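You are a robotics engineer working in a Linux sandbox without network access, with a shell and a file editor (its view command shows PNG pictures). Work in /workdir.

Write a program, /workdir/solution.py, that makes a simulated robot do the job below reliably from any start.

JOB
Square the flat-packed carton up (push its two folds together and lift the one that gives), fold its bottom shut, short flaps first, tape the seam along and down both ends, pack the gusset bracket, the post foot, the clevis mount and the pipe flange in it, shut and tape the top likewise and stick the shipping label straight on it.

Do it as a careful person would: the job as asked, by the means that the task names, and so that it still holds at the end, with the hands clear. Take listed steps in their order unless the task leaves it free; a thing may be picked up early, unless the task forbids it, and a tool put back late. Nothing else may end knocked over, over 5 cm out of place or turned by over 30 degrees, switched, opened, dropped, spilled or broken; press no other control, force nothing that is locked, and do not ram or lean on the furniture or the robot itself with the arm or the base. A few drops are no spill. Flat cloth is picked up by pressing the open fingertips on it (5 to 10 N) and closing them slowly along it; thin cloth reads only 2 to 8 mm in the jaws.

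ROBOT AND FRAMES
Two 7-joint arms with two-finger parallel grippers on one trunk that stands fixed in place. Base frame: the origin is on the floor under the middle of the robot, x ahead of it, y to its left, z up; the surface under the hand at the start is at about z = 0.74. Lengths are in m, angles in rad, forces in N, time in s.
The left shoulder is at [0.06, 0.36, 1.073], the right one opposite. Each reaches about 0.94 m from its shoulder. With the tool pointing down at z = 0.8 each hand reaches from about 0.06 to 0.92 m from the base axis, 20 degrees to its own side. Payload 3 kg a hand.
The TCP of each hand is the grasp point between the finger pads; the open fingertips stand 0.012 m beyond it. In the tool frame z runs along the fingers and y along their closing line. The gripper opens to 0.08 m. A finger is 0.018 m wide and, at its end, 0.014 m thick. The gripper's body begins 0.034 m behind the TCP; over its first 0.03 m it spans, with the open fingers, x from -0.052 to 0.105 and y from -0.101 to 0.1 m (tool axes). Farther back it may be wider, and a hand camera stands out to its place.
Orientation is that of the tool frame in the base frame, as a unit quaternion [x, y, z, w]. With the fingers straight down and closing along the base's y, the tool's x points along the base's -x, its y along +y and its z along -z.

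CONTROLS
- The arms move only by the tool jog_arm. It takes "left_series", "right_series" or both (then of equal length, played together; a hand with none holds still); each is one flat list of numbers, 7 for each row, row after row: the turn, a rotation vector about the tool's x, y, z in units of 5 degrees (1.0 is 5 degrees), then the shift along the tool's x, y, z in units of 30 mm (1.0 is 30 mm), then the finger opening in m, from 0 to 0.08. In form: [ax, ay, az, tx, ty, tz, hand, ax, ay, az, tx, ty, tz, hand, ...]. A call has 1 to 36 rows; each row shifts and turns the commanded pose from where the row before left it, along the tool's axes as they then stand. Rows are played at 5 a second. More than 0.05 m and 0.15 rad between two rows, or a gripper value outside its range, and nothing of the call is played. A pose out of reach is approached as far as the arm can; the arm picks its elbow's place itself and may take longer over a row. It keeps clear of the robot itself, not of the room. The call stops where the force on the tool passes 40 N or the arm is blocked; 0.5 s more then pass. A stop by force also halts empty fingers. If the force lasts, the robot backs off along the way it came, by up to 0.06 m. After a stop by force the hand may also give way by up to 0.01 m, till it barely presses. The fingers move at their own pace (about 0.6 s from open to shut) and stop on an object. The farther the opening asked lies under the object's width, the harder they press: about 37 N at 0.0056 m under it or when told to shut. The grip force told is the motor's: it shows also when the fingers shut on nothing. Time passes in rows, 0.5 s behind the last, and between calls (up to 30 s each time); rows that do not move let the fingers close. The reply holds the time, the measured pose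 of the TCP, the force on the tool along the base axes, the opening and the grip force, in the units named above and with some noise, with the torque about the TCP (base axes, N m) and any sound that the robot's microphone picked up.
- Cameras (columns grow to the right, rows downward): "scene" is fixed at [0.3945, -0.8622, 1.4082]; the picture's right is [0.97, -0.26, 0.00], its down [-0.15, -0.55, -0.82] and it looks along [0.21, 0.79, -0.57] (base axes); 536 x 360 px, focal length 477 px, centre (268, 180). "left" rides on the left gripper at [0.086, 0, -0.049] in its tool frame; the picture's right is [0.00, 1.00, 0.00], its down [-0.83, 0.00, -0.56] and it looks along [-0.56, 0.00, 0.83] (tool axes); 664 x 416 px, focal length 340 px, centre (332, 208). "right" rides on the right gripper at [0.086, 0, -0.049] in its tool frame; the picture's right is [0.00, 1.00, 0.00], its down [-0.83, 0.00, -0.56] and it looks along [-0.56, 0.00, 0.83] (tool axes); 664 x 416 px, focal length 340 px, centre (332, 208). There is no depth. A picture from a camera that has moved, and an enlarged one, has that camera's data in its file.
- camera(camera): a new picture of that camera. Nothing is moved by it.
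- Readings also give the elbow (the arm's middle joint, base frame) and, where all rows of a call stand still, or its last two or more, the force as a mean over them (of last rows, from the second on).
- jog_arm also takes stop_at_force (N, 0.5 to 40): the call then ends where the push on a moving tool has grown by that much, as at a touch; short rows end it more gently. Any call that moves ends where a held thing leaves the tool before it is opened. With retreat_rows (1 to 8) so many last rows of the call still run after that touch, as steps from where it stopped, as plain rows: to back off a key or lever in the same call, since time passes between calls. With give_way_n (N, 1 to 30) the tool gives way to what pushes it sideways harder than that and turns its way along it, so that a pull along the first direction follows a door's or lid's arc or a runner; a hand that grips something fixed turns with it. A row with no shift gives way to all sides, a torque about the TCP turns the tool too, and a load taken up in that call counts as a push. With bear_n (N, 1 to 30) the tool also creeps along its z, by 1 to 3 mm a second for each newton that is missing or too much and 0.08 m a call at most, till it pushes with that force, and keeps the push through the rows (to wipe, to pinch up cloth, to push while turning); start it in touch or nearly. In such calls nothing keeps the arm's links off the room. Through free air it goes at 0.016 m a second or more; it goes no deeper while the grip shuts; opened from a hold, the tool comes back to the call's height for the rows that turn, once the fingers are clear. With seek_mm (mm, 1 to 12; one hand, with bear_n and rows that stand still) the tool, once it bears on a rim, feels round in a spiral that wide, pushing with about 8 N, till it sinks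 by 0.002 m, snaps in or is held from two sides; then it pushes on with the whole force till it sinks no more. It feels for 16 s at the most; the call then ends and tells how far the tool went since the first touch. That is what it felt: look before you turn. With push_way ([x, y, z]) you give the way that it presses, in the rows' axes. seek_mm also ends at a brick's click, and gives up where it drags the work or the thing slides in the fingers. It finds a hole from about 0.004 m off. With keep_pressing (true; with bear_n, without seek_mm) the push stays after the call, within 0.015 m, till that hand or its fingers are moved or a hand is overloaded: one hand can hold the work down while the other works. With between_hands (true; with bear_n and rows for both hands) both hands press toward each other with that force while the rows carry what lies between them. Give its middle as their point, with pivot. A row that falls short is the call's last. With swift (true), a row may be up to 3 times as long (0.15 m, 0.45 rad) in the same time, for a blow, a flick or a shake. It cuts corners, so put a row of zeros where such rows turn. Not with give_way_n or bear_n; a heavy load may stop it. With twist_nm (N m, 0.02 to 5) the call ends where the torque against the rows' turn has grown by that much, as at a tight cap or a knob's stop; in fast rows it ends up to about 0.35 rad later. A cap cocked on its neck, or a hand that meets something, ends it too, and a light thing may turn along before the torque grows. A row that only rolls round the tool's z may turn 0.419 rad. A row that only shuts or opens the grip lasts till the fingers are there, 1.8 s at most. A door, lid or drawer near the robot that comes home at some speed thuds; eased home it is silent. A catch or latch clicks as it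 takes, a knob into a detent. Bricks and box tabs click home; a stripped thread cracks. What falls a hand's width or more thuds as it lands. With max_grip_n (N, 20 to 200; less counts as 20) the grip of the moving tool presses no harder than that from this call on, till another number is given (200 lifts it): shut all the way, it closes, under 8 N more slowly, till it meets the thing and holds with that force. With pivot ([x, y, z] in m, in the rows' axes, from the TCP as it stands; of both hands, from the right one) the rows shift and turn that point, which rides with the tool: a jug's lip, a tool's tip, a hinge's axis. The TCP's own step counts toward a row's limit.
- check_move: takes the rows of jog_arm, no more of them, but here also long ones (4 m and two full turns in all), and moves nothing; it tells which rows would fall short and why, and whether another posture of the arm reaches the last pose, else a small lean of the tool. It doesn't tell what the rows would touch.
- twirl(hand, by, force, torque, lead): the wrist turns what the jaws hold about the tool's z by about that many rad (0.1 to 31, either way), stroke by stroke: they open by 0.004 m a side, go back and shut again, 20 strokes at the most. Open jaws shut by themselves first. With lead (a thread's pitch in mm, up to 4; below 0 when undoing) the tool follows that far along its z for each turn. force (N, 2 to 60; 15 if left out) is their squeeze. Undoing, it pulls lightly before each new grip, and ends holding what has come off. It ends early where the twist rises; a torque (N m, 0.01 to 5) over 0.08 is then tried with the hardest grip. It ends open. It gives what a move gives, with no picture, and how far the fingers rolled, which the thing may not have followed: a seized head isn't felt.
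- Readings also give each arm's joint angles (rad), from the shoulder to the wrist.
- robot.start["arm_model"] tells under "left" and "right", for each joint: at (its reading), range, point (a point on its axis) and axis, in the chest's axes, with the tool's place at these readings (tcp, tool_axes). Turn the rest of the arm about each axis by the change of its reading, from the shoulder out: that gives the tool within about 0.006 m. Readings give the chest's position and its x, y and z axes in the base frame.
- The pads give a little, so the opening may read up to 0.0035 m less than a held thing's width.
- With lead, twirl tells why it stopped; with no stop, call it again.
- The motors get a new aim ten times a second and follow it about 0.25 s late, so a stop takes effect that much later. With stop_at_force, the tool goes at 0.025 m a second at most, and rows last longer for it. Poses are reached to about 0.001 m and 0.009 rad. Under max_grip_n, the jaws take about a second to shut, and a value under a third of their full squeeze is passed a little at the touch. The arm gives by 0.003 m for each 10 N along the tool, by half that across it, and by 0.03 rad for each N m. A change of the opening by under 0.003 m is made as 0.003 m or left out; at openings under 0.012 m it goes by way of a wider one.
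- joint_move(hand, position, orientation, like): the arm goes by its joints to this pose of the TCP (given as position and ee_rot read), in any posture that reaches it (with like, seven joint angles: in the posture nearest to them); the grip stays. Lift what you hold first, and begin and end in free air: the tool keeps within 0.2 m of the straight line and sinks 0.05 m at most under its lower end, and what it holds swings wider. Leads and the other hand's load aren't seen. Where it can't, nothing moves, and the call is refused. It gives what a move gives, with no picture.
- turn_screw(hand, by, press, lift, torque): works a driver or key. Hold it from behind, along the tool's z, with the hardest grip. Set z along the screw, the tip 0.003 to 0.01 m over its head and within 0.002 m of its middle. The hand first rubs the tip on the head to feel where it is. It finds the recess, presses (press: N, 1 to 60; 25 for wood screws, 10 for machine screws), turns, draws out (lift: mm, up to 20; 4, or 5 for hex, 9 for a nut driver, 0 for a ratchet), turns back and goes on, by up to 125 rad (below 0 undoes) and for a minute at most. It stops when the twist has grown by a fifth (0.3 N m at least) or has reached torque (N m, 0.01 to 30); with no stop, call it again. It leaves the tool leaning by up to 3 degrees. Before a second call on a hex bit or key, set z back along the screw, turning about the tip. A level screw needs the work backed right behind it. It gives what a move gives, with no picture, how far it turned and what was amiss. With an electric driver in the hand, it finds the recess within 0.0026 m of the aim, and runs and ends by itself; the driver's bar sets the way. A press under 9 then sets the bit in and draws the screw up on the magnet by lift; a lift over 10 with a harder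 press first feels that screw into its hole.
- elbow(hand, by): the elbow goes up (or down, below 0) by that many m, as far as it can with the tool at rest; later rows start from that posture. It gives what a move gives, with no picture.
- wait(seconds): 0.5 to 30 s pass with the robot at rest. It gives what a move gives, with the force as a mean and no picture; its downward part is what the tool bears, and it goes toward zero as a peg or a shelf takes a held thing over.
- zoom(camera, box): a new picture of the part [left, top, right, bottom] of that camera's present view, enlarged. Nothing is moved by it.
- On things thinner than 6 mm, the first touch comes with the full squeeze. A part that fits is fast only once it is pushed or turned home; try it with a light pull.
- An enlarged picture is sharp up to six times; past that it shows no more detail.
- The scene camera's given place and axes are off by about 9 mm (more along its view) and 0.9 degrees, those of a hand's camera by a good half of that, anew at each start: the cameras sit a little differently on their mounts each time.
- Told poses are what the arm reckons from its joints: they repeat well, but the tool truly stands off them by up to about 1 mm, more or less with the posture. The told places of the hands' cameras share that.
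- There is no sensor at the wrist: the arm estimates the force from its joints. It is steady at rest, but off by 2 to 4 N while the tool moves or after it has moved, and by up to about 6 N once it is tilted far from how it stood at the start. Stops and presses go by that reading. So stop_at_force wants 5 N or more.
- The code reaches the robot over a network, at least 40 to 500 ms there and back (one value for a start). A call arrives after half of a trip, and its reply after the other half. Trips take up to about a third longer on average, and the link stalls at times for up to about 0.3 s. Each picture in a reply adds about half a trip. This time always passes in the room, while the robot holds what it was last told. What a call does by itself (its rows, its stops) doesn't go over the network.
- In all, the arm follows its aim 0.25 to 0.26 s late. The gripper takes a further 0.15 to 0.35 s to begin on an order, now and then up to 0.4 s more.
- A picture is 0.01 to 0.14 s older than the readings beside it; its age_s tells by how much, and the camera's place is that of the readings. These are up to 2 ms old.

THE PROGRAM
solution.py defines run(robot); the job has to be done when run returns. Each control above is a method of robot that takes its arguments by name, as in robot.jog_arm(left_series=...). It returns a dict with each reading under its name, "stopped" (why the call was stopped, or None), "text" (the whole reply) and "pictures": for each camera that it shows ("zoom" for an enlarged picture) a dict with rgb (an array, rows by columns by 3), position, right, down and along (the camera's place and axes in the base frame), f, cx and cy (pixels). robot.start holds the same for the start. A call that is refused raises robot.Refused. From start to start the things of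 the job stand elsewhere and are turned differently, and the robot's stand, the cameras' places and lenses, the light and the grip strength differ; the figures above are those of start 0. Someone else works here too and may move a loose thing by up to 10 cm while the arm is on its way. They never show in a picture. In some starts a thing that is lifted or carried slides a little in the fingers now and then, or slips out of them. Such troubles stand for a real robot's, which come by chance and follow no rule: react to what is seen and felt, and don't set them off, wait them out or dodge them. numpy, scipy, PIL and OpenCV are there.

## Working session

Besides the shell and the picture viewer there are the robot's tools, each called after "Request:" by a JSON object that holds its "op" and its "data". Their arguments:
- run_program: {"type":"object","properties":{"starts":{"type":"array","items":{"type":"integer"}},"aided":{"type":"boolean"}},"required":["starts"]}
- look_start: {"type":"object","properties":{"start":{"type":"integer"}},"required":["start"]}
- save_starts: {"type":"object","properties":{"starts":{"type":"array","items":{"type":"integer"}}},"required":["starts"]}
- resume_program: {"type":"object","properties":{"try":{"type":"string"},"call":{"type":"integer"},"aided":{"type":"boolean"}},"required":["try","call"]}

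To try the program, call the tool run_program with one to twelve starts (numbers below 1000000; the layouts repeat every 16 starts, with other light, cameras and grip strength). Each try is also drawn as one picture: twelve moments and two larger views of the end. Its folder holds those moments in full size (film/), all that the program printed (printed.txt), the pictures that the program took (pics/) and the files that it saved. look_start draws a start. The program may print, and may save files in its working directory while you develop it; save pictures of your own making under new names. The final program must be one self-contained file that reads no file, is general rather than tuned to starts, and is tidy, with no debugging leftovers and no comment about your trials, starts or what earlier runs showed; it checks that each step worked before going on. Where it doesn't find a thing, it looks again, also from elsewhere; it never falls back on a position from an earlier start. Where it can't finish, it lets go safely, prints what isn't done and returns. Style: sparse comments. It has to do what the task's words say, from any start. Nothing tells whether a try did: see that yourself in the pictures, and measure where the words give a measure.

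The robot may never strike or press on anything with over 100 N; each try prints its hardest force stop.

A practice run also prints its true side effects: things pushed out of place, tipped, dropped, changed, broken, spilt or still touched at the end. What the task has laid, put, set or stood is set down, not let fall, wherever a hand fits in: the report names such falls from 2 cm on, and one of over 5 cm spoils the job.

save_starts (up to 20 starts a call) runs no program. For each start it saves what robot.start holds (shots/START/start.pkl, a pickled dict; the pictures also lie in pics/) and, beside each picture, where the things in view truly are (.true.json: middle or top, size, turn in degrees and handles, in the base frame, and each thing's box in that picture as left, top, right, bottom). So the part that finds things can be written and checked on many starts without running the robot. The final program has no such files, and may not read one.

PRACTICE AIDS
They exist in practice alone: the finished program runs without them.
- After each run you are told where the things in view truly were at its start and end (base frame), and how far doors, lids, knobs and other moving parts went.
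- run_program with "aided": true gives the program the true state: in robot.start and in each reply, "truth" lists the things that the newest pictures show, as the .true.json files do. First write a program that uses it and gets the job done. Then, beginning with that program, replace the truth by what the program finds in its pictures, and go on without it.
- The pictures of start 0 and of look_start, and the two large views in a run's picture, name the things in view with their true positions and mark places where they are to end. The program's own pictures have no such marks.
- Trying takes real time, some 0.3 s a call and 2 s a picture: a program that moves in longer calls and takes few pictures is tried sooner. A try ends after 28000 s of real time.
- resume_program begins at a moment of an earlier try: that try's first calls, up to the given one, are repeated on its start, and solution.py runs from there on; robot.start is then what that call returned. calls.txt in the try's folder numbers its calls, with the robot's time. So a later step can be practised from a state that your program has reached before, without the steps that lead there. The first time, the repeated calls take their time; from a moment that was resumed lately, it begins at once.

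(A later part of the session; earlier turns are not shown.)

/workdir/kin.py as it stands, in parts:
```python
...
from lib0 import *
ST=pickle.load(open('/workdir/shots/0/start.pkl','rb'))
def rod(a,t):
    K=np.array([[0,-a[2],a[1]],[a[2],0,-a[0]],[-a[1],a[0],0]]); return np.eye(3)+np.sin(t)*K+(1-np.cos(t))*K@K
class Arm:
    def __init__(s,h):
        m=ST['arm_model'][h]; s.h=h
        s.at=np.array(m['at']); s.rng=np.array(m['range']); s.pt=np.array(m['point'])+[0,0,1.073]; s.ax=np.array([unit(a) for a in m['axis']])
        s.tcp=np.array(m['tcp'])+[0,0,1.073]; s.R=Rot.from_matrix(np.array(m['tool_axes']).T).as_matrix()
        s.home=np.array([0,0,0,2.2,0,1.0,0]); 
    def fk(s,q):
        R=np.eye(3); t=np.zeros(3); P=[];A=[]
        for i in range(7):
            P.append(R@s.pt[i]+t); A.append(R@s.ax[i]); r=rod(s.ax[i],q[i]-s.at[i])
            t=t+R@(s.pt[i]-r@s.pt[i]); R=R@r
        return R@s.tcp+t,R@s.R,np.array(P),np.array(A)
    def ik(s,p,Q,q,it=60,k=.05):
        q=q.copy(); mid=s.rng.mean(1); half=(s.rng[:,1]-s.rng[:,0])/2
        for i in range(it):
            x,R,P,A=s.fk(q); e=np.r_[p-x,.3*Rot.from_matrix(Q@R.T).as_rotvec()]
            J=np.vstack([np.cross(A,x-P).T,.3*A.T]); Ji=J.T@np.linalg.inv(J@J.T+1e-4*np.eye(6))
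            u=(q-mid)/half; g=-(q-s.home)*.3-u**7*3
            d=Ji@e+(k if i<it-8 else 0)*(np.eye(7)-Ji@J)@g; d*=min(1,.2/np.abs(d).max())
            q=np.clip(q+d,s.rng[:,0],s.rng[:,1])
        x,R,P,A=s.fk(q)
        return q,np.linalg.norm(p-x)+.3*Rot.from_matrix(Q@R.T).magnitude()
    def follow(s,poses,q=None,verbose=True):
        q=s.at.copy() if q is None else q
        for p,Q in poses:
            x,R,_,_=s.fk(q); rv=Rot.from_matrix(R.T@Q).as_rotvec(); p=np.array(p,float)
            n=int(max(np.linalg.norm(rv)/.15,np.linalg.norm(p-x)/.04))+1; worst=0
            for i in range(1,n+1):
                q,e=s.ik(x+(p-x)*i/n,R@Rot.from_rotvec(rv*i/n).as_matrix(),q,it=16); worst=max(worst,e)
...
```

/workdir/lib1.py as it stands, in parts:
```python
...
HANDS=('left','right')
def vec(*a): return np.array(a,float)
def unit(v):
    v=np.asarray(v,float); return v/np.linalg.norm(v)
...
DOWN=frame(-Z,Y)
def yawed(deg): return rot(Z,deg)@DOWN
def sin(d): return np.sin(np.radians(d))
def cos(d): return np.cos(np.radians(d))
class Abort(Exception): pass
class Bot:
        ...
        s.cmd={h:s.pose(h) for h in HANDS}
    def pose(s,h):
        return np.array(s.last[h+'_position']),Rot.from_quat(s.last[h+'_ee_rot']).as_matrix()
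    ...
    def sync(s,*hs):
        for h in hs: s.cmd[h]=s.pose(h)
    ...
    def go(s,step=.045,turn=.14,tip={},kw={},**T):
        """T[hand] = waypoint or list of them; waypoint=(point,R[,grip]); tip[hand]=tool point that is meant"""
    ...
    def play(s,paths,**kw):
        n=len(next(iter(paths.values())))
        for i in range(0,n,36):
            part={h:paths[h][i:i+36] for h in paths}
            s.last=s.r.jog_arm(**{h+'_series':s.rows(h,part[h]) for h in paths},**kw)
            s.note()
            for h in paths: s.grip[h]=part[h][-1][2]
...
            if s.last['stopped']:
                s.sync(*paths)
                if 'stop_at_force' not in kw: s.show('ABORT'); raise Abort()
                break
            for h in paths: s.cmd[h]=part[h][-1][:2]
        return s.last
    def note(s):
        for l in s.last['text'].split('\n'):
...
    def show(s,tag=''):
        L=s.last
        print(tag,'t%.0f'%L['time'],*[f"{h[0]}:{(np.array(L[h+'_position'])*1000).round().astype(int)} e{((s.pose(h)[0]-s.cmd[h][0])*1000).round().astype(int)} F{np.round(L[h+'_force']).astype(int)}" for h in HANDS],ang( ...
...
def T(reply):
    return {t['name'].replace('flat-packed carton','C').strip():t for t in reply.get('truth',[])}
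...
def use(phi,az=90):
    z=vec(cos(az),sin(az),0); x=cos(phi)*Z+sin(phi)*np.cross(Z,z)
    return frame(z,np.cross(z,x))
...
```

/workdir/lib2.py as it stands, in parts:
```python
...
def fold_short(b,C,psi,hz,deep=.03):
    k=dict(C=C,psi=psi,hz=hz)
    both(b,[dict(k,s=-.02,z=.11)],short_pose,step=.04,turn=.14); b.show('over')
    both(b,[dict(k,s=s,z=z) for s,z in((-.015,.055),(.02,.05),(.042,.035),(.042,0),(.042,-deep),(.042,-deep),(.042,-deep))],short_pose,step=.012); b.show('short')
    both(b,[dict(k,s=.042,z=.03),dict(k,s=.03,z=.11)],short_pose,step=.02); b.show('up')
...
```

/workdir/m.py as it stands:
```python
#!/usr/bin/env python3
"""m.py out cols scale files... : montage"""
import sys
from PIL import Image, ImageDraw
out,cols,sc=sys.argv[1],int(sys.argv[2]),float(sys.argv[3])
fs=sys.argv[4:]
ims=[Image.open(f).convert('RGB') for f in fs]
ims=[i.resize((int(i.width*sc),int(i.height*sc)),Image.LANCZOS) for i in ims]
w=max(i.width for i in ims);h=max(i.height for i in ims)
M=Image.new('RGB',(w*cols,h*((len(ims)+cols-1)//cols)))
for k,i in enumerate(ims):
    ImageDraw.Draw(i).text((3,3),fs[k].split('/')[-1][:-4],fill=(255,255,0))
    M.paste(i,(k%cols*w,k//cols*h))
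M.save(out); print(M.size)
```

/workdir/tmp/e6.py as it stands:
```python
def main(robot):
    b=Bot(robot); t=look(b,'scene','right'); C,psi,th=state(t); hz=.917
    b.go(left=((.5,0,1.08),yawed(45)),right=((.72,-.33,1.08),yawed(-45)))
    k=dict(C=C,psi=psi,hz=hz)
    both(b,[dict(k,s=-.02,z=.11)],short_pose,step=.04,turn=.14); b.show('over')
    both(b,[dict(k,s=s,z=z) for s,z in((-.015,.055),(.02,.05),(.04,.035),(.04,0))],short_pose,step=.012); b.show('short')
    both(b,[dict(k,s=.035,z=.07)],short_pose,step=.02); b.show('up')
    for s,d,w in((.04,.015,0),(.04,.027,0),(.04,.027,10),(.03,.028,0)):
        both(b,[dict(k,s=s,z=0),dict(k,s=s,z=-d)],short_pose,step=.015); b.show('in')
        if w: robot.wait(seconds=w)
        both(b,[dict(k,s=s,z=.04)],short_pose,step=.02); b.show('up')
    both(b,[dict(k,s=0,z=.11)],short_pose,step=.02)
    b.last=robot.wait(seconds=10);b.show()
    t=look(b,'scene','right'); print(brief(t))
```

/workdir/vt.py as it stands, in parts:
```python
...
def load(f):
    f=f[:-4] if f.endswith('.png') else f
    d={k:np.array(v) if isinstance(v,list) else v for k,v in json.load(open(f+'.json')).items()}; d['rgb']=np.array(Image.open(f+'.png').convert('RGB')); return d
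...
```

View /workdir/tmp/a.png

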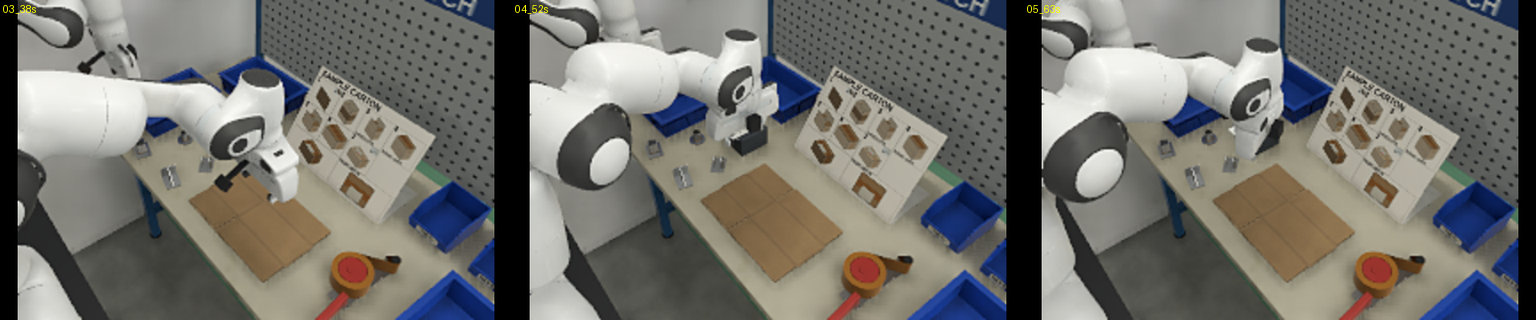

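```bash
cd /workdir
python - <<'EOF'
s=open('lib1.py').read()
s=s.replace("class Abort(",'''class Arm:
    def __init__(s,model,base):
        s.at=np.array(model['at']); s.lim=np.array(model['range']); s.pt=np.array(model['point'])+base
        s.ax=np.array([unit(a) for a in model['axis']]); s.tcp=np.array(model['tcp'])+base
        s.R=Rot.from_matrix(np.array(model['tool_axes']).T).as_matrix()
    def fk(s,q):
        R=np.eye(3); t=np.zeros(3); P=[]; A=[]
        for p,a,r in zip(s.pt,s.ax,Rot.from_rotvec(s.ax*(q-s.at)[:,None]).as_matrix()):
            P.append(R@p+t); A.append(R@a); t=t+R@(p-r@p); R=R@r
        return R@s.tcp+t,R@s.R,np.array(P),np.array(A)
    def ik(s,p,Q,swing,q=None,n=60):
        """swing: degrees the elbow leans to the right of the upright"""
        q=np.array([0,.5,0,2,0,1,0.]) if q is None else q.copy()
        for i in range(n):
            x,R,P,A=s.fk(q); w=unit(P[5]-P[0]); side=unit(np.cross(w,Z)); nrm=side*cos(swing)-np.cross(side,w)*sin(swing)
            J=np.vstack([np.cross(A,x-P).T,.3*A.T,.3*np.r_[np.cross(A[:3],P[3]-P[:3])@nrm,0,0,0,0]])
            e=np.r_[p-x,.3*Rot.from_matrix(Q@R.T).as_rotvec(),-.3*(P[3]-P[0])@nrm]
            d=np.linalg.solve(J.T@J+3e-4*np.eye(7),J.T@e); q=np.clip(q+d*min(1,.25/(np.abs(d).max()+1e-9)),s.lim[:,0],s.lim[:,1])
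            if np.abs(e).max()<3e-4: break
        return q,np.linalg.norm(e[:6])
class Abort(''')
s=s.replace("    def pose(s,h):","""        m=r.start.get('arm_model') or MODEL
        s.arm={h:Arm(m[h],vec(0,0,1.073)) for h in HANDS}
    def move(s,h,p,R,swing=0):
        q,e=s.arm[h].ik(np.array(p,float),R,swing)
        if e>.003: print('ik',h,e,q.round(2))
        s.last=s.r.joint_move(hand=h,position=[float(v) for v in p],orientation=[float(v) for v in Rot.from_matrix(R).as_quat()],like=[float(v) for v in q]); s.note()
        if s.last['stopped']: s.sync(h); s.show('ABORT'); raise Abort()
        s.cmd[h]=(np.array(p,float),R)
    def q(s): print('   q',*[np.round(s.last[h+'_joint angles'],2) for h in HANDS],*[np.round(s.last[h+'_elbow'],2) for h in HANDS])
    def pose(s,h):""",1)
import pickle
m=pickle.load(open('shots/0/start.pkl','rb'))['arm_model']
s=s.replace("HANDS=(","MODEL="+repr(m)+"\nHANDS=(",1)
s=s.replace("s.show('ABORT'); raise","s.show('ABORT'); s.q(); raise")
open('lib1.py','w').write(s)
EOF
python - <<'EOF'
import sys; sys.path.insert(0,'/workdir')
from lib1 import *
import time
for h,p,R,sw in (('right',(.75,-.25,1.05),yawed(-90),0),('right',(.75,-.25,1.05),yawed(-90),35),('left',(.45,-.1,1.05),yawed(90),0),('right',(.55,-.4,1.05),DOWN,30),('left',(.5,.15,1.05),DOWN,10),('right',(.6,-.2,1.1),use(15),30),('right',(.6,-.2,1.1),use(15),0)):
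    a=Arm(MODEL[h],vec(0,0,1.073)); t=time.time(); q,e=a.ik(vec(*p),R,sw); print(h,sw,q.round(2),round(e,4),a.fk(q)[2][3].round(2),round(time.time()-t,3))
EOF
python - <<'EOF'
s=open('/workdir/tmp/e6.py').read()
s=s.replace("b.go(left=((.5,0,1.08),yawed(45)),right=((.72,-.33,1.08),yawed(-45)))","b.move('right',(.74,-.3,1.08),yawed(-90),35); b.q(); b.move('left',(.45,-.05,1.08),yawed(90),0); b.q(); b.show()")
s=s.replace("b.show('short')","b.show('short'); b.q()")
open('/workdir/tmp/e6.py','w').write(s)
EOF
cat lib1.py lib2.py tmp/e6.py > solution.py
```

```text
right 0 [ 0.16  0.49  0.    1.43 -0.    1.22  1.73] 0.0 [ 0.28 -0.33  1.31] 0.003
right 35 [-0.54  0.72  0.99  1.4  -0.6   1.33  2.04] 0.0 [ 0.3  -0.43  1.28] 0.003
left 0 [ 0.94  0.18 -0.08  1.89  0.02  1.07  2.08] 0.1048 [0.15 0.25 1.37] 0.013
right 30 [-1.87  0.5   1.9   2.26 -0.53  1.11  0.32] 0.0001 [ 0.1  -0.51  1.36] 0.003
left 10 [-0.38 -0.22  0.79  2.3   0.19  1.01  0.3 ] 0.0001 [0.07 0.3  1.39] 0.003
right 30 [-1.23  0.54  1.28  2.15  1.18  1.23  0.62] 0.0001 [ 0.2  -0.51  1.33] 0.002
right 0 [-0.1   0.2   0.    2.13  1.5   1.64  0.54] 0.0001 [ 0.2  -0.37  1.37] 0.002
```

Request:
{"op": "resume_program", "data": {"try": "018_start10", "call": 45, "aided": true}}

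```text
start 10: the program ran to its end; ended at 110 s after 8 calls; force stops 1, the hardest at 44 N; side effects: ship carton left bottom is still touched; ship carton right bottom is still touched; picture: runs/022_start10/film.png
truly, at the start (base frame, m): flat-packed carton middle [0.64, -0.175, 0.742], turned -90.0 degrees; gusset bracket middle [0.517, 0.029, 0.759], turned -105.0 degrees; flat-packed carton inside top [0.595, -0.175, 0.818], turned -90.0 degrees; post foot middle [0.511, 0.21, 0.759], turned -106.0 degrees; clevis mount middle [0.642, 0.018, 0.759], turned -134.0 degrees; pipe flange middle [0.655, 0.166, 0.758], turned 30.0 degrees; shipping label middle [0.75, 0.06, 0.815], turned -90.0 degrees; flat-packed carton back wall middle [0.64, -0.325, 0.751], turned to 178.0 degrees (shut 90.0, open 0.0); flat-packed carton back bottom flap middle [0.551, -0.325, 0.751], turned to 0.0 degrees (shut 90.0, open 0.0); flat-packed carton back top flap middle [0.729, -0.325, 0.751], turned to 0.0 degrees (shut 90.0, open 0.0); flat-packed carton front bottom flap middle [0.551, -0.175, 0.742], turned to 0.0 degrees (shut 90.0, open 0.0); flat-packed carton left wall middle [0.64, -0.145, 0.748], turned to 2.0 degrees (shut 90.0, open 0.0); flat-packed carton left bottom flap middle [0.555, -0.145, 0.748], turned to 0.0 degrees (shut 90.0, open 0.0); small crate middle [0.71, 0.33, 0.777], turned 1.0 degrees; flat-packed carton front top flap middle [0.729, -0.175, 0.742], turned to 0.0 degrees (shut 90.0, open 0.0); red tape gun middle [0.664, -0.573, 0.769], turned 5.0 degrees
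truly, at the end (base frame, m): flat-packed carton middle [0.58, -0.257, 0.866], turned -1.0 degrees; gusset bracket middle [0.517, 0.029, 0.759], turned -105.0 degrees; flat-packed carton inside top [0.581, -0.18, 0.911], turned -1.0 degrees; clevis mount middle [0.642, 0.018, 0.759], turned -134.0 degrees; shipping label middle [0.75, 0.06, 0.815], turned -90.0 degrees; flat-packed carton left bottom flap middle [0.527, -0.189, 0.926], turned to 70.6 degrees (shut 90.0, open 0.0); flat-packed carton right bottom flap middle [0.671, -0.175, 0.926], turned to 70.3 degrees (shut 90.0, open 0.0); flat-packed carton right wall middle [0.705, -0.184, 0.866], turned to 76.2 degrees (shut 90.0, open 0.0); flat-packed carton back wall middle [0.617, -0.108, 0.866], turned to 103.8 degrees (shut 90.0, open 0.0); flat-packed carton back bottom flap middle [0.618, -0.081, 0.944], turned to -44.7 degrees (shut 90.0, open 0.0); flat-packed carton front bottom flap middle [0.579, -0.284, 0.943], turned to -46.4 degrees (shut 90.0, open 0.0); flat-packed carton left top flap middle [0.491, -0.18, 0.782], turned to -1.1 degrees (shut 90.0, open 0.0); flat-packed carton right top flap middle [0.705, -0.184, 0.781], turned to 0.8 degrees (shut 90.0, open 0.0); flat-packed carton front top flap middle [0.58, -0.256, 0.778], turned to 0.4 degrees (shut 90.0, open 0.0); flat-packed carton back top flap middle [0.617, -0.108, 0.778], turned to 0.3 degrees (shut 90.0, open 0.0); leaflet middle [0.989, -0.28, 0.873], turned -90.0 degrees
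truly, parts that move: flat-packed carton back wall turns from 90 (shut) to 0 (open) degrees: 178 at the start, 88.4 to 178 on the way, 103.8 at the end; flat-packed carton back bottom flap turns from 90 (shut) to 0 (open) degrees: 0 at the start, -44.7 to 0 on the way, -44.7 at the end; flat-packed carton back top flap turns from 90 (shut) to 0 (open) degrees: 0 at the start, -0.2 to 0.6 on the way, 0.3 at the end; flat-packed carton front bottom flap turns from 90 (shut) to 0 (open) degrees: 0 at the start, -46.4 to 0 on the way, -46.4 at the end; flat-packed carton left wall turns from 90 (shut) to 0 (open) degrees: 2 at the start, 2 to 91.6 on the way, 76.2 at the end; flat-packed carton left bottom flap turns from 90 (shut) to 0 (open) degrees: 0 at the start, 0 to 77.5 on the way, 70.6 at the end; flat-packed carton front top flap turns from 90 (shut) to 0 (open) degrees: 0 at the start, 0 to 0.7 on the way, 0.4 at the end; flat-packed carton right bottom flap turns from 90 (shut) to 0 (open) degrees: -0 at the start, -0.9 to 77.6 on the way, 70.3 at the end
   q [ 0.64  0.32 -0.13  1.87  0.96  0.81 -0.12] [-0.63  0.63  0.98  1.44 -0.52  1.36  1.95] [0.21 0.26 1.35] [ 0.28 -0.44  1.3 ]
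ik left 0.09192235869213825 [ 0.74  0.05  0.07  1.99 -0.    1.11  2.08]
   q [-1.1  -1.27  1.27  1.88  1.19  1.74  1.65] [-0.63  0.63  0.98  1.44 -0.52  1.36  1.95] [-0.    0.06  1.19] [ 0.28 -0.44  1.3 ]
 t101 l:[ 450  -50 1079] e[ 0  0 -1] F[ 1  0 -1] r:[ 740 -300 1080] e[0 0 0] F[-3 -2  0] C[0.614, -0.259, 0.866] y4 t90 bB:-41 bw:89 fB:-40 lt:-1 lw:91 rw:91 
over t103 l:[ 420 -168 1038] e[0 0 0] F[ 0  0 -1] r:[ 779 -190 1038] e[0 1 0] F[-1 -2  1] C[0.614, -0.259, 0.866] y4 t90 bB:-41 bw:89 fB:-40 lt:-1 lw:91 rw:91 
short t106 l:[ 482 -166  934] e[3 0 7] F[ 4 -1 12] r:[ 717 -191  934] e[-2  1  7] F[-5 -3 18] C[0.588, -0.258, 0.866] y1 t90 bB:-41 bw:98 fB:-40 lB:78 lt:-1 lw:82 rB:78 rw:82 
   q [-1.2  -1.39  1.57  1.76  1.6   1.46  1.77] [-0.43  0.69  0.76  1.68 -0.31  0.93  1.93] [0.02 0.04 1.13] [ 0.31 -0.41  1.28]
up t108 l:[ 475 -166  998] e[0 0 0] F[ 0 -2 -1] r:[ 724 -193  997] e[ 0 -1  0] F[-1 -2  0] C[0.579, -0.257, 0.866] y0 t90 bB:-41 bw:103 fB:-40 lB:38 lt:-1 lw:77 rB:38 rw:77 
   > stopped in row 6 (right hand): the force on the tool passed its limit at 44 N (the readings are from after the stop); the commanded pose is now the measured one
ABORT t110 l:[ 482 -166  936] e[0 0 0] F[-2 -1  7] r:[ 720 -192  937] e[0 0 0] F[ 1 -2  9] C[0.58, -0.257, 0.866] y-1 t90 bB:-45 bw:104 fB:-46 lB:71 lt:-1 lw:76 rB:70 rw:76 
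   q [-1.18 -1.4   1.57  1.78  1.6   1.42  1.76] [-0.41  0.69  0.74  1.64 -0.29  0.98  1.92] [0.02 0.04 1.13] [ 0.31 -0.41  1.28]
```

```bash
cd /workdir; ls; cat lib1.py
```

```text
kin.py
last.sh
lib0.py
lib1.py
lib2.py
m.py
pics
runs
shots
solution.py
start0
tmp
vt.py
import numpy as np, cv2
from scipy.spatial.transform import Rotation as Rot
X,Y,Z=np.eye(3)
MODEL={'left': {'at': [0.20228, 0.09913, 0.11921, 2.15112, -0.01536, 0.89239, 0.33022], 'range': [[-2.86234, 2.86234], [-1.72788, 1.72788], [-2.86234, 2.86234], [0.10472, 3.03687], [-2.86234, 2.86234], [-0.57596, 3.12414], [-3.64774, 2.07694]], 'point': [[0.06, 0.36, 0.0], [0.06, 0.36, 0.0], [0.0906, 0.3537, 0.3145], [0.1685, 0.3277, 0.3063], [0.5006, 0.2151, 0.1295], [0.5006, 0.2151, 0.1295], [0.5839, 0.1865, 0.0225]], 'axis': [[0.0, 0.0, -1.0], [0.201, 0.9796, 0.0], [-0.0969, 0.0199, -0.9951], [0.3155, 0.9488, -0.0118], [-0.7364, 0.2526, 0.6277], [0.3246, 0.9458, 0.0001], [0.0001, -0.0002, 1.0]], 'slides': [False, False, False, False, False, False, False], 'tcp': [0.5838, 0.1866, -0.0775], 'tool_axes': [[-1.0, 0.0004, 0.0001], [0.0004, 1.0, 0.0002], [-0.0001, 0.0002, -1.0]]}, 'right': {'at': [0.10943, 0.20665, 0.03421, 2.05635, -0.00855, 0.87877, 0.1487], 'range': [[-2.86234, 2.86234], [-1.72788, 1.72788], [-2.86234, 2.86234], [0.10472, 3.03687], [-2.86234, 2.86234], [-0.57596, 3.12414], [-3.64774, 2.07694]], 'point': [[0.06, -0.36, 0.0], [0.06, -0.36, 0.0], [0.1244, -0.3529, 0.3093], [0.2044, -0.3413, 0.2924], [0.5489, -0.2904, 0.1108], [0.5489, -0.2904, 0.1108], [0.6359, -0.2773, 0.0038]], 'axis': [[0.0, 0.0, 1.0], [-0.1093, 0.994, 0.0], [0.2039, 0.0224, 0.9787], [-0.1426, 0.9898, 0.007], [0.7614, 0.1142, -0.6382], [-0.1479, 0.989, 0.0005], [-0.0002, 0.0005, -1.0]], 'slides': [False, False, False, False, False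, False, False], 'tcp': [0.6359, -0.2772, -0.0962], 'tool_axes': [[-1.0, 0.0003, 0.0002], [0.0003, 1.0, 0.0005], [-0.0002, 0.0005, -1.0]]}}
HANDS=('left','right')
def vec(*a): return np.array(a,float)
def unit(v):
    v=np.asarray(v,float); return v/np.linalg.norm(v)
def frame(z,y):
    z=unit(z); y=unit(np.asarray(y,float)-z*np.dot(y,z)); return np.column_stack([np.cross(y,z),y,z])
def rot(ax,deg): return Rot.from_rotvec(unit(ax)*np.radians(deg)).as_matrix()
DOWN=frame(-Z,Y)
def yawed(deg): return rot(Z,deg)@DOWN
def sin(d): return np.sin(np.radians(d))
def cos(d): return np.cos(np.radians(d))
class Arm:
    def __init__(s,model,base):
        s.at=np.array(model['at']); s.lim=np.array(model['range']); s.pt=np.array(model['point'])+base
        s.ax=np.array([unit(a) for a in model['axis']]); s.tcp=np.array(model['tcp'])+base
        s.R=Rot.from_matrix(np.array(model['tool_axes']).T).as_matrix()
    def fk(s,q):
        R=np.eye(3); t=np.zeros(3); P=[]; A=[]
        for p,a,r in zip(s.pt,s.ax,Rot.from_rotvec(s.ax*(q-s.at)[:,None]).as_matrix()):
            P.append(R@p+t); A.append(R@a); t=t+R@(p-r@p); R=R@r
        return R@s.tcp+t,R@s.R,np.array(P),np.array(A)
    def ik(s,p,Q,swing,q=None,n=60):
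        """swing: degrees the elbow leans to the right of the upright"""
        q=np.array([0,.5,0,2,0,1,0.]) if q is None else q.copy()
        for i in range(n):
            x,R,P,A=s.fk(q); w=unit(P[5]-P[0]); side=unit(np.cross(w,Z)); nrm=side*cos(swing)-np.cross(side,w)*sin(swing)
            J=np.vstack([np.cross(A,x-P).T,.3*A.T,.3*np.r_[np.cross(A[:3],P[3]-P[:3])@nrm,0,0,0,0]])
            e=np.r_[p-x,.3*Rot.from_matrix(Q@R.T).as_rotvec(),-.3*(P[3]-P[0])@nrm]
            d=np.linalg.solve(J.T@J+3e-4*np.eye(7),J.T@e); q=np.clip(q+d*min(1,.25/(np.abs(d).max()+1e-9)),s.lim[:,0],s.lim[:,1])
            if np.abs(e).max()<3e-4: break
        return q,np.linalg.norm(e[:6])
class Abort(Exception): pass
class Bot:
    def __init__(s,r):
        s.r=r; s.last=r.start
        s.grip={h:float(np.clip(r.start[h+'_opening'],0,.08)) for h in HANDS}
        s.cmd={h:s.pose(h) for h in HANDS}
        m=r.start.get('arm_model') or MODEL
        s.arm={h:Arm(m[h],vec(0,0,1.073)) for h in HANDS}
    def move(s,h,p,R,swing=0):
        q,e=s.arm[h].ik(np.array(p,float),R,swing)
        if e>.003: print('ik',h,e,q.round(2))
        s.last=s.r.joint_move(hand=h,position=[float(v) for v in p],orientation=[float(v) for v in Rot.from_matrix(R).as_quat()],like=[float(v) for v in q]); s.note()
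        if s.last['stopped']: s.sync(h); s.show('ABORT'); s.q(); raise Abort()
        s.cmd[h]=(np.array(p,float),R)
    def q(s): print('   q',*[np.round(s.last[h+'_joint angles'],2) for h in HANDS],*[np.round(s.last[h+'_elbow'],2) for h in HANDS])
    def pose(s,h):
        return np.array(s.last[h+'_position']),Rot.from_quat(s.last[h+'_ee_rot']).as_matrix()
    def force(s,h): return np.array(s.last[h+'_force'])
    def sync(s,*hs):
        for h in hs: s.cmd[h]=s.pose(h)
    def rows(s,h,path):
        p,R=s.cmd[h]; out=[]
        for q,Q,g in path:
            out+= list(Rot.from_matrix(R.T@Q).as_rotvec()/np.radians(5))+list(R.T@(q-p)/.03)+[g]
            p,R=q,Q
        return [float(x) for x in out]
    def go(s,step=.045,turn=.14,tip={},kw={},**T):
        """T[hand] = waypoint or list of them; waypoint=(point,R[,grip]); tip[hand]=tool point that is meant"""
        T={h:list(t) if isinstance(t,list) else [t] for h,t in T.items()}
        m=max(map(len,T.values())); paths={h:[] for h in T}; off={h:np.array(tip.get(h,(0,0,0)),float) for h in T}
        cur={h:(s.cmd[h][0]+s.cmd[h][1]@off[h],s.cmd[h][1],s.grip[h]) for h in T}
        for i in range(m):
            n=1; nxt={}
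            for h in T:
                w=T[h][min(i,len(T[h])-1)]; p,R,g=cur[h]
                q=p if w[0] is None else np.array(w[0],float); Q=R if len(w)<2 or w[1] is None else w[1]
                nxt[h]=(q,Q,w[2] if len(w)>2 else g); a=Rot.from_matrix(R.T@Q).magnitude(); d=np.linalg.norm(q-p)
                n=max(n,int(np.ceil(max(d/step,a/turn,(d+a*np.linalg.norm(off[h]))/.048)-1e-9)))
            for h in T:
                p,R,_=cur[h]; q,Q,g=nxt[h]; rv=Rot.from_matrix(R.T@Q).as_rotvec()
                for k in range(1,n+1):
                    M=R@Rot.from_rotvec(rv*k/n).as_matrix(); paths[h].append((p+(q-p)*k/n-M@off[h],M,g))
            cur=nxt
        return s.play(paths,**kw)
    def play(s,paths,**kw):
        n=len(next(iter(paths.values())))
        for i in range(0,n,36):
            part={h:paths[h][i:i+36] for h in paths}
            s.last=s.r.jog_arm(**{h+'_series':s.rows(h,part[h]) for h in paths},**kw)
            s.note()
            for h in paths: s.grip[h]=part[h][-1][2]
            if 'out of reach' in s.last['text']: s.last['stopped']=s.last['stopped'] or 'reach'
            if s.last['stopped']:
                s.sync(*paths)
                if 'stop_at_force' not in kw: s.show('ABORT'); s.q(); raise Abort()
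                break
            for h in paths: s.cmd[h]=part[h][-1][:2]
        return s.last
    def note(s):
        for l in s.last['text'].split('\n'):
            if not l.startswith(('left_','right_','time','chest')) and 'joints allow' not in l and 'stops so far' not in l: print('   >',l[:170])
    def show(s,tag=''):
        L=s.last
        print(tag,'t%.0f'%L['time'],*[f"{h[0]}:{(np.array(L[h+'_position'])*1000).round().astype(int)} e{((s.pose(h)[0]-s.cmd[h][0])*1000).round().astype(int)} F{np.round(L[h+'_force']).astype(int)}" for h in HANDS],ang(L))
    def pic(s,cam):
        r=s.r.camera(camera=cam); s.last=dict(s.last,truth=r.get('truth',[])); return r['pictures'][cam]
def cam_pose(eye,target,right):
    a=unit(np.array(target)-np.array(eye)); r=unit(np.array(right,float)-a*np.dot(a,right)); d=np.cross(a,r)
    C=np.column_stack([r,d,a]); Ct=np.column_stack([[0,1,0],unit([-.8275,0,-.5614]),unit([-.5614,0,.8275])])
    R=C@Ct.T
    return np.array(eye)-R@np.array([.086,0,-.049]),R
def proj(pic,P):
    d=np.asarray(P,float)-pic['position']; z=d@pic['along']
    return np.stack([pic['cx']+pic['f']*(d@pic['right'])/z,pic['cy']+pic['f']*(d@pic['down'])/z],-1)
def zoom_at(robot,cam,pic,P,size):
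    u,v=proj(pic,P); z=(np.array(P)-pic['position'])@pic['along']; h=size*pic['f']/z/2; H,W=pic['rgb'].shape[:2]; w=h*W/H
    return robot.zoom(camera=cam,box=[int(max(0,u-w)),int(max(0,v-h)),int(min(W,u+w)),int(min(H,v+h))])
def T(reply):
    return {t['name'].replace('flat-packed carton','C').strip():t for t in reply.get('truth',[])}
def ang(reply):
    t=T(reply); s=''
    if 'C' in t: s+=f"C{t['C']['centre']} y{t['C']['yaw']:.0f} t{t['C']['tilt']} "
    for n in sorted(t):
        if 'now' in t[n] and (abs(t[n]['now'])>1): s+=''.join(w[0] if w not in('bottom',) else 'B' for w in n.split()[1:3])+f":{t[n]['now']:.0f} "
    return s
ROL=np.array([-.22,-.038,0])
def use(phi,az=90):
    z=vec(cos(az),sin(az),0); x=cos(phi)*Z+sin(phi)*np.cross(Z,z)
    return frame(z,np.cross(z,x))
def variant(robot):
    F=[1.0385,.7396,.9068,1.0209,1.2576,.8749,.6964,2.1471]
    return int(np.argmin(np.abs(np.array(F)-float(np.sum(robot.start['pictures']['scene']['position'])))))
def run(robot):
    try: main(robot)
    except Abort: pass
```

```bash
cd /workdir; cat lib2.py; echo ------; cat tmp/e5.py; echo -----; cat tmp/e6.py; echo ----; cat tmp/e1.py; cat last.sh
```

```text
A,B=.21,.15
TOP=.74
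def look(b,*cams):
    t={}
    for c in cams:
        b.pic(c); t.update(T(b.last))
    return t
def brief(t):
    s=''
    if 'C' in t: s+=f"C{t['C']['centre']} y{t['C']['yaw']:.0f} t{t['C']['tilt']} "
    for n in sorted(t):
        if 'now' in t[n]: s+=''.join(w[0] if w not in('bottom',) else 'B' for w in n.split()[1:3])+f":{t[n]['now']:.0f} "
    return s
def open_up(b,O,psi,O2,psi2):
    tip={'left':(-.009,0,.012),'right':(.009,0,.012)}; D=yawed(-90)
    def at(th,O,psi,sq=.012,up=0):
        M=rot(Z,psi); t=max(11,min(th-42,33)); z=max(.744,.7415+.018*sin(t)); o=vec(O[0],O[1],up)
        return (o+M@vec(0,-sq/2,z),M@rot(X,-t)@D,.05),(o+M@vec(0,-.359+sq/2+B*(1-cos(th)),.7493+B*sin(th)),M@rot(X,18)@D,.05)
    def run(K,**k):
        P=[at(*a) for a in K]; b.go(left=[p[0] for p in P],right=[p[1] for p in P],tip=tip,**k)
    run([(0,O,psi,-.016,.15),(0,O,psi,-.016,.02)])
    run([(0,O,psi,-.016,0)],step=.008)
    run([(0,O,psi)],step=.005)
    run([(t,O,psi,.012,max(0,t-32)*.0004) for t in range(4,49,4)],step=.012); b.show('open')
    O=np.array(O);O2=np.array(O2)
    run([(48,O+(O2-O)*k,psi+(psi2-psi)*k,.012,.0064) for k in np.linspace(0,1,13)[1:]],step=.02); b.show('turned')
    run([(t,O2,psi2,.012,.003) for t in list(range(52,85,4))+list(range(78,35,-6))+[32]],step=.012); b.show('back')
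    M=rot(Z,psi2); l=b.cmd['left'][0]; r=b.cmd['right'][0]
    b.go(left=[(l+M@vec(0,.02,.01),None),(l+M@vec(0,.04,.15),M@D),((.45,.2,1.05),DOWN,.08)],right=[(r+M@vec(0,-.02,.01),None),(r+vec(0,0,.12),M@D),((.55,-.42,1.05),DOWN,.08)])
def stand(b,centre,e2,C,th):
    """centre: middle of the upper bottom flap, e2: tube axis"""
    az=np.degrees(np.arctan2(e2[1],e2[0])); e1=np.cross(e2,Z)
    R=rot(Z,az-90)@rot(X,62)@DOWN; off=-.04
    p=centre-e2*.0175+e1*off+Z*.012
    b.go(right=[(p-e2*.08+Z*.12,R,.07),(p-e2*.06+Z*.005,R)]); b.show('pre')
    b.go(right=(p-Z*.005,R),step=.02); b.go(right=[(p,R,.035),(p,R,0),(p,R,0)]); b.show('pinch'); print(b.last['right_opening'])
    q=vec(C[0]+B*cos(th)/2+off,C[1]+B*sin(th)/2,TOP+.25-.018)
    b.go(right=[(p+Z*.08,R),(p+Z*.17,rot(Z,az-90)@rot(X,35)@DOWN),(q+Z*.04,DOWN)],step=.025,turn=.1); b.show('hang'); b.pic('scene')
    b.go(right=(q-Z*.015,DOWN),step=.006,kw=dict(stop_at_force=6)); b.show('down')
    b.go(right=[(None,None,.05)]*3); b.go(right=[(b.cmd['right'][0]+Z*.08,None,.08)])

SIDE={'left':1,'right':-1}
def state(t):
    """centre, heading, corner angle of the standing carton, from truth"""
    f=t['C']; psi=f['yaw']
    th=[t[n]['now'] if 'back' not in n else 180-t[n]['now'] for n in t if n.endswith('wall')][0]
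    return vec(*f['centre'][:2],0)+rot(Z,psi)@vec(B*cos(th)/2,B*sin(th)/2+.0018,0),psi,th
def flap_pose(h,C,psi,th,t,hz,r=.058,dx=.02,inward=0,back=0,g=0):
    s=SIDE[h]; M=rot(Z,psi)
    p=C+M@vec(s*(B*cos(th)/2+dx),s*(B*sin(th)/2+.0018+(r+back)*sin(t)-inward),hz+(r+back)*cos(t))
    return p,M@rot(X,-s*t)@DOWN,g
def both(b,K,f=flap_pose,step=.02,turn=.1,tip={},kw={}):
    return b.go(step=step,turn=turn,tip=tip,kw=kw,**{h:[f(h,**k) for k in K] for h in HANDS})
def short_pose(h,C,psi,hz,s,z,side=.015,t=12):
    k=SIDE[h]; M=rot(Z,psi); R=rot(X,-k*t)@yawed(90*k)
    return C+M@(vec(-k*(A/2+.054-s),k*side,hz-.0035+z+.002)-R[:,2]*.012),M@R,.08
def fold_short(b,C,psi,hz,deep=.03):
    k=dict(C=C,psi=psi,hz=hz)
    both(b,[dict(k,s=-.02,z=.11)],short_pose,step=.04,turn=.14); b.show('over')
    both(b,[dict(k,s=s,z=z) for s,z in((-.015,.055),(.02,.05),(.042,.035),(.042,0),(.042,-deep),(.042,-deep),(.042,-deep))],short_pose,step=.012); b.show('short')
    both(b,[dict(k,s=.042,z=.03),dict(k,s=.03,z=.11)],short_pose,step=.02); b.show('up')
def long_pose(h,C,psi,hz,a,r,gap=0,t=45,dx=0,g=.05):
    k=SIDE[h]; M=rot(Z,psi); R=rot(X,-k*t)@yawed(-90*k)
    u=vec(0,-k*sin(a),cos(a)); n=vec(0,k*cos(a),sin(a))
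    e=vec(dx,k*(B/2+.0018),hz)+u*r+n*(.0018+gap+.009*abs(R[:,0]@n))
    return C+M@(e-R[:,2]*.012),M@R,g
def fold_long(b,C,psi,hz):
    k=dict(C=C,psi=psi,hz=hz)
    both(b,[dict(k,a=-30,r=.15,t=20),dict(k,a=-45,r=.11,gap=.015),dict(k,a=-45,r=.062,gap=.012)],long_pose,step=.03,turn=.14); b.show('under')
    both(b,[dict(k,a=a,r=.062-max(0,a)/90*.015) for a in range(-40,91,10)]+[dict(k,a=90,r=.047)]*3,long_pose,step=.012); b.show('long')
    both(b,[dict(k,a=a,r=.047) for a in range(80,29,-10)]+[dict(k,a=20,r=.06,gap=.03),dict(k,a=0,r=.12,gap=.06,t=20)],long_pose,step=.02); b.show('off')
------
def run(robot):
    b=Bot(robot); look(b,'scene')
    open_up(b,(.64,-.07),0,(.425,-.165),50)
    t=look(b,'scene','right'); print(brief(t))
    f=t['C back bottom flap']; e2=vec(*f['pivot'])-f['centre']; e2[2]=0
    stand(b,vec(*f['centre']),unit(e2),(.6,-.18),38)
    b.go(right=((.55,-.35,1.1),DOWN))
    t=look(b,'scene','right'); print(brief(t)); hz=.917
    for al,spread in ((125,40),(140,40),(150,90)):
        C,psi,th=state(t); print('state',C,psi,th)
        k=dict(C=C,psi=psi,th=th,t=35,hz=hz)
        both(b,[dict(k,inward=.015,back=.07,g=.08),dict(k,inward=.015,g=.08)],step=.03); b.show('at')
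        both(b,[dict(k,inward=.005,g=.04),dict(k),dict(k),dict(k)]); b.show('pinch'); print(b.last['left_opening'],b.last['right_opening'])
        C0=vec(.6,-.18,0)
        both(b,[dict(k,C=C0,psi=0,t=40)]+[dict(k,C=C0,psi=0,t=40,th=a) for a in np.linspace(th,al,12)]); b.show(al)
        k.update(C=C0,psi=0,th=al-55,t=40)
        both(b,[dict(k,th=a) for a in np.linspace(al,al-55,8)])
        if spread>40:
            both(b,[dict(k,t=a) for a in np.linspace(40,spread,8)]); b.show('spread'); b.pic('scene')
            both(b,[dict(k,t=a) for a in np.linspace(spread,40,8)])
        both(b,[dict(k,g=.03),dict(k,g=.06,inward=.012),dict(k,g=.08,inward=.02),dict(k,g=.08,inward=.02,back=.08)]); b.show('free')
        t=look(b,'scene','right'); print(brief(t))
-----
def main(robot):
    b=Bot(robot); t=look(b,'scene','right'); C,psi,th=state(t); hz=.917
    b.move('right',(.74,-.3,1.08),yawed(-90),35); b.q(); b.move('left',(.45,-.05,1.08),yawed(90),0); b.q(); b.show()
    k=dict(C=C,psi=psi,hz=hz)
    both(b,[dict(k,s=-.02,z=.11)],short_pose,step=.04,turn=.14); b.show('over')
    both(b,[dict(k,s=s,z=z) for s,z in((-.015,.055),(.02,.05),(.04,.035),(.04,0))],short_pose,step=.012); b.show('short'); b.q()
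    both(b,[dict(k,s=.035,z=.07)],short_pose,step=.02); b.show('up')
    for s,d,w in((.04,.015,0),(.04,.027,0),(.04,.027,10),(.03,.028,0)):
        both(b,[dict(k,s=s,z=0),dict(k,s=s,z=-d)],short_pose,step=.015); b.show('in')
        if w: robot.wait(seconds=w)
        both(b,[dict(k,s=s,z=.04)],short_pose,step=.02); b.show('up')
    both(b,[dict(k,s=0,z=.11)],short_pose,step=.02)
    b.last=robot.wait(seconds=10);b.show()
    t=look(b,'scene','right'); print(brief(t))
----
def run(robot):
    b=Bot(robot)
    G=rot(Z,5); g=vec(.664,-.573,.769)+G@[-.075,-.017,0]
    b.go(right=(g+.15*Z,G@DOWN,.05),left=([.6,.2,1.05],yawed(-90)))
    b.go(right=(g,G@DOWN),step=.02); b.go(right=(g,G@DOWN,0.))
    b.go(right=(g+.25*Z,G@DOWN),step=.03)
    P=vec(.645,-.145,.80); tip={'right':ROL}
    b.go(right=(P+.04*Z,use(15)),left=cam_pose([.6,.13,.92],[.6,-.145,.78],X),turn=.1,tip=tip)
    def mv(P,phi,**k):
        b.go(right=(P,use(phi)),tip=tip,step=.006,turn=.07,**k); b.show(); print('  M',b.last['right_moment'],(b.pose('right')[0]+b.pose('right')[1]@ROL).round(4))
    def look():
        zoom_at(robot,'left',b.pic('left'),[.6,-.145,.77],.13)
    P[2]=.775; mv(P,15); b.pic('left')
    P[2]=.755; mv(P,15); look()
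    P[0]-=.02; mv(P,15)
    P[0]-=.02; mv(P,15); look()
    P[0]-=.04; mv(P,15); look()
    P+=[-.01,0,.03]; mv(P,15); look()
    print([n for n in T(b.last)])
#!/bin/bash
# last.sh pattern cols scale [n] : montage of the newest run's pictures
d=$(ls -d /workdir/runs/* | tail -1); [ -n "$RUN" ] && d=$(ls -d /workdir/runs/$RUN* | tail -1)
cd $d/pics; /workdir/m.py /workdir/tmp/a.png $2 $3 $(ls *.png | grep -E "$1" | grep -v ^000 | tail -${4:-40})
```

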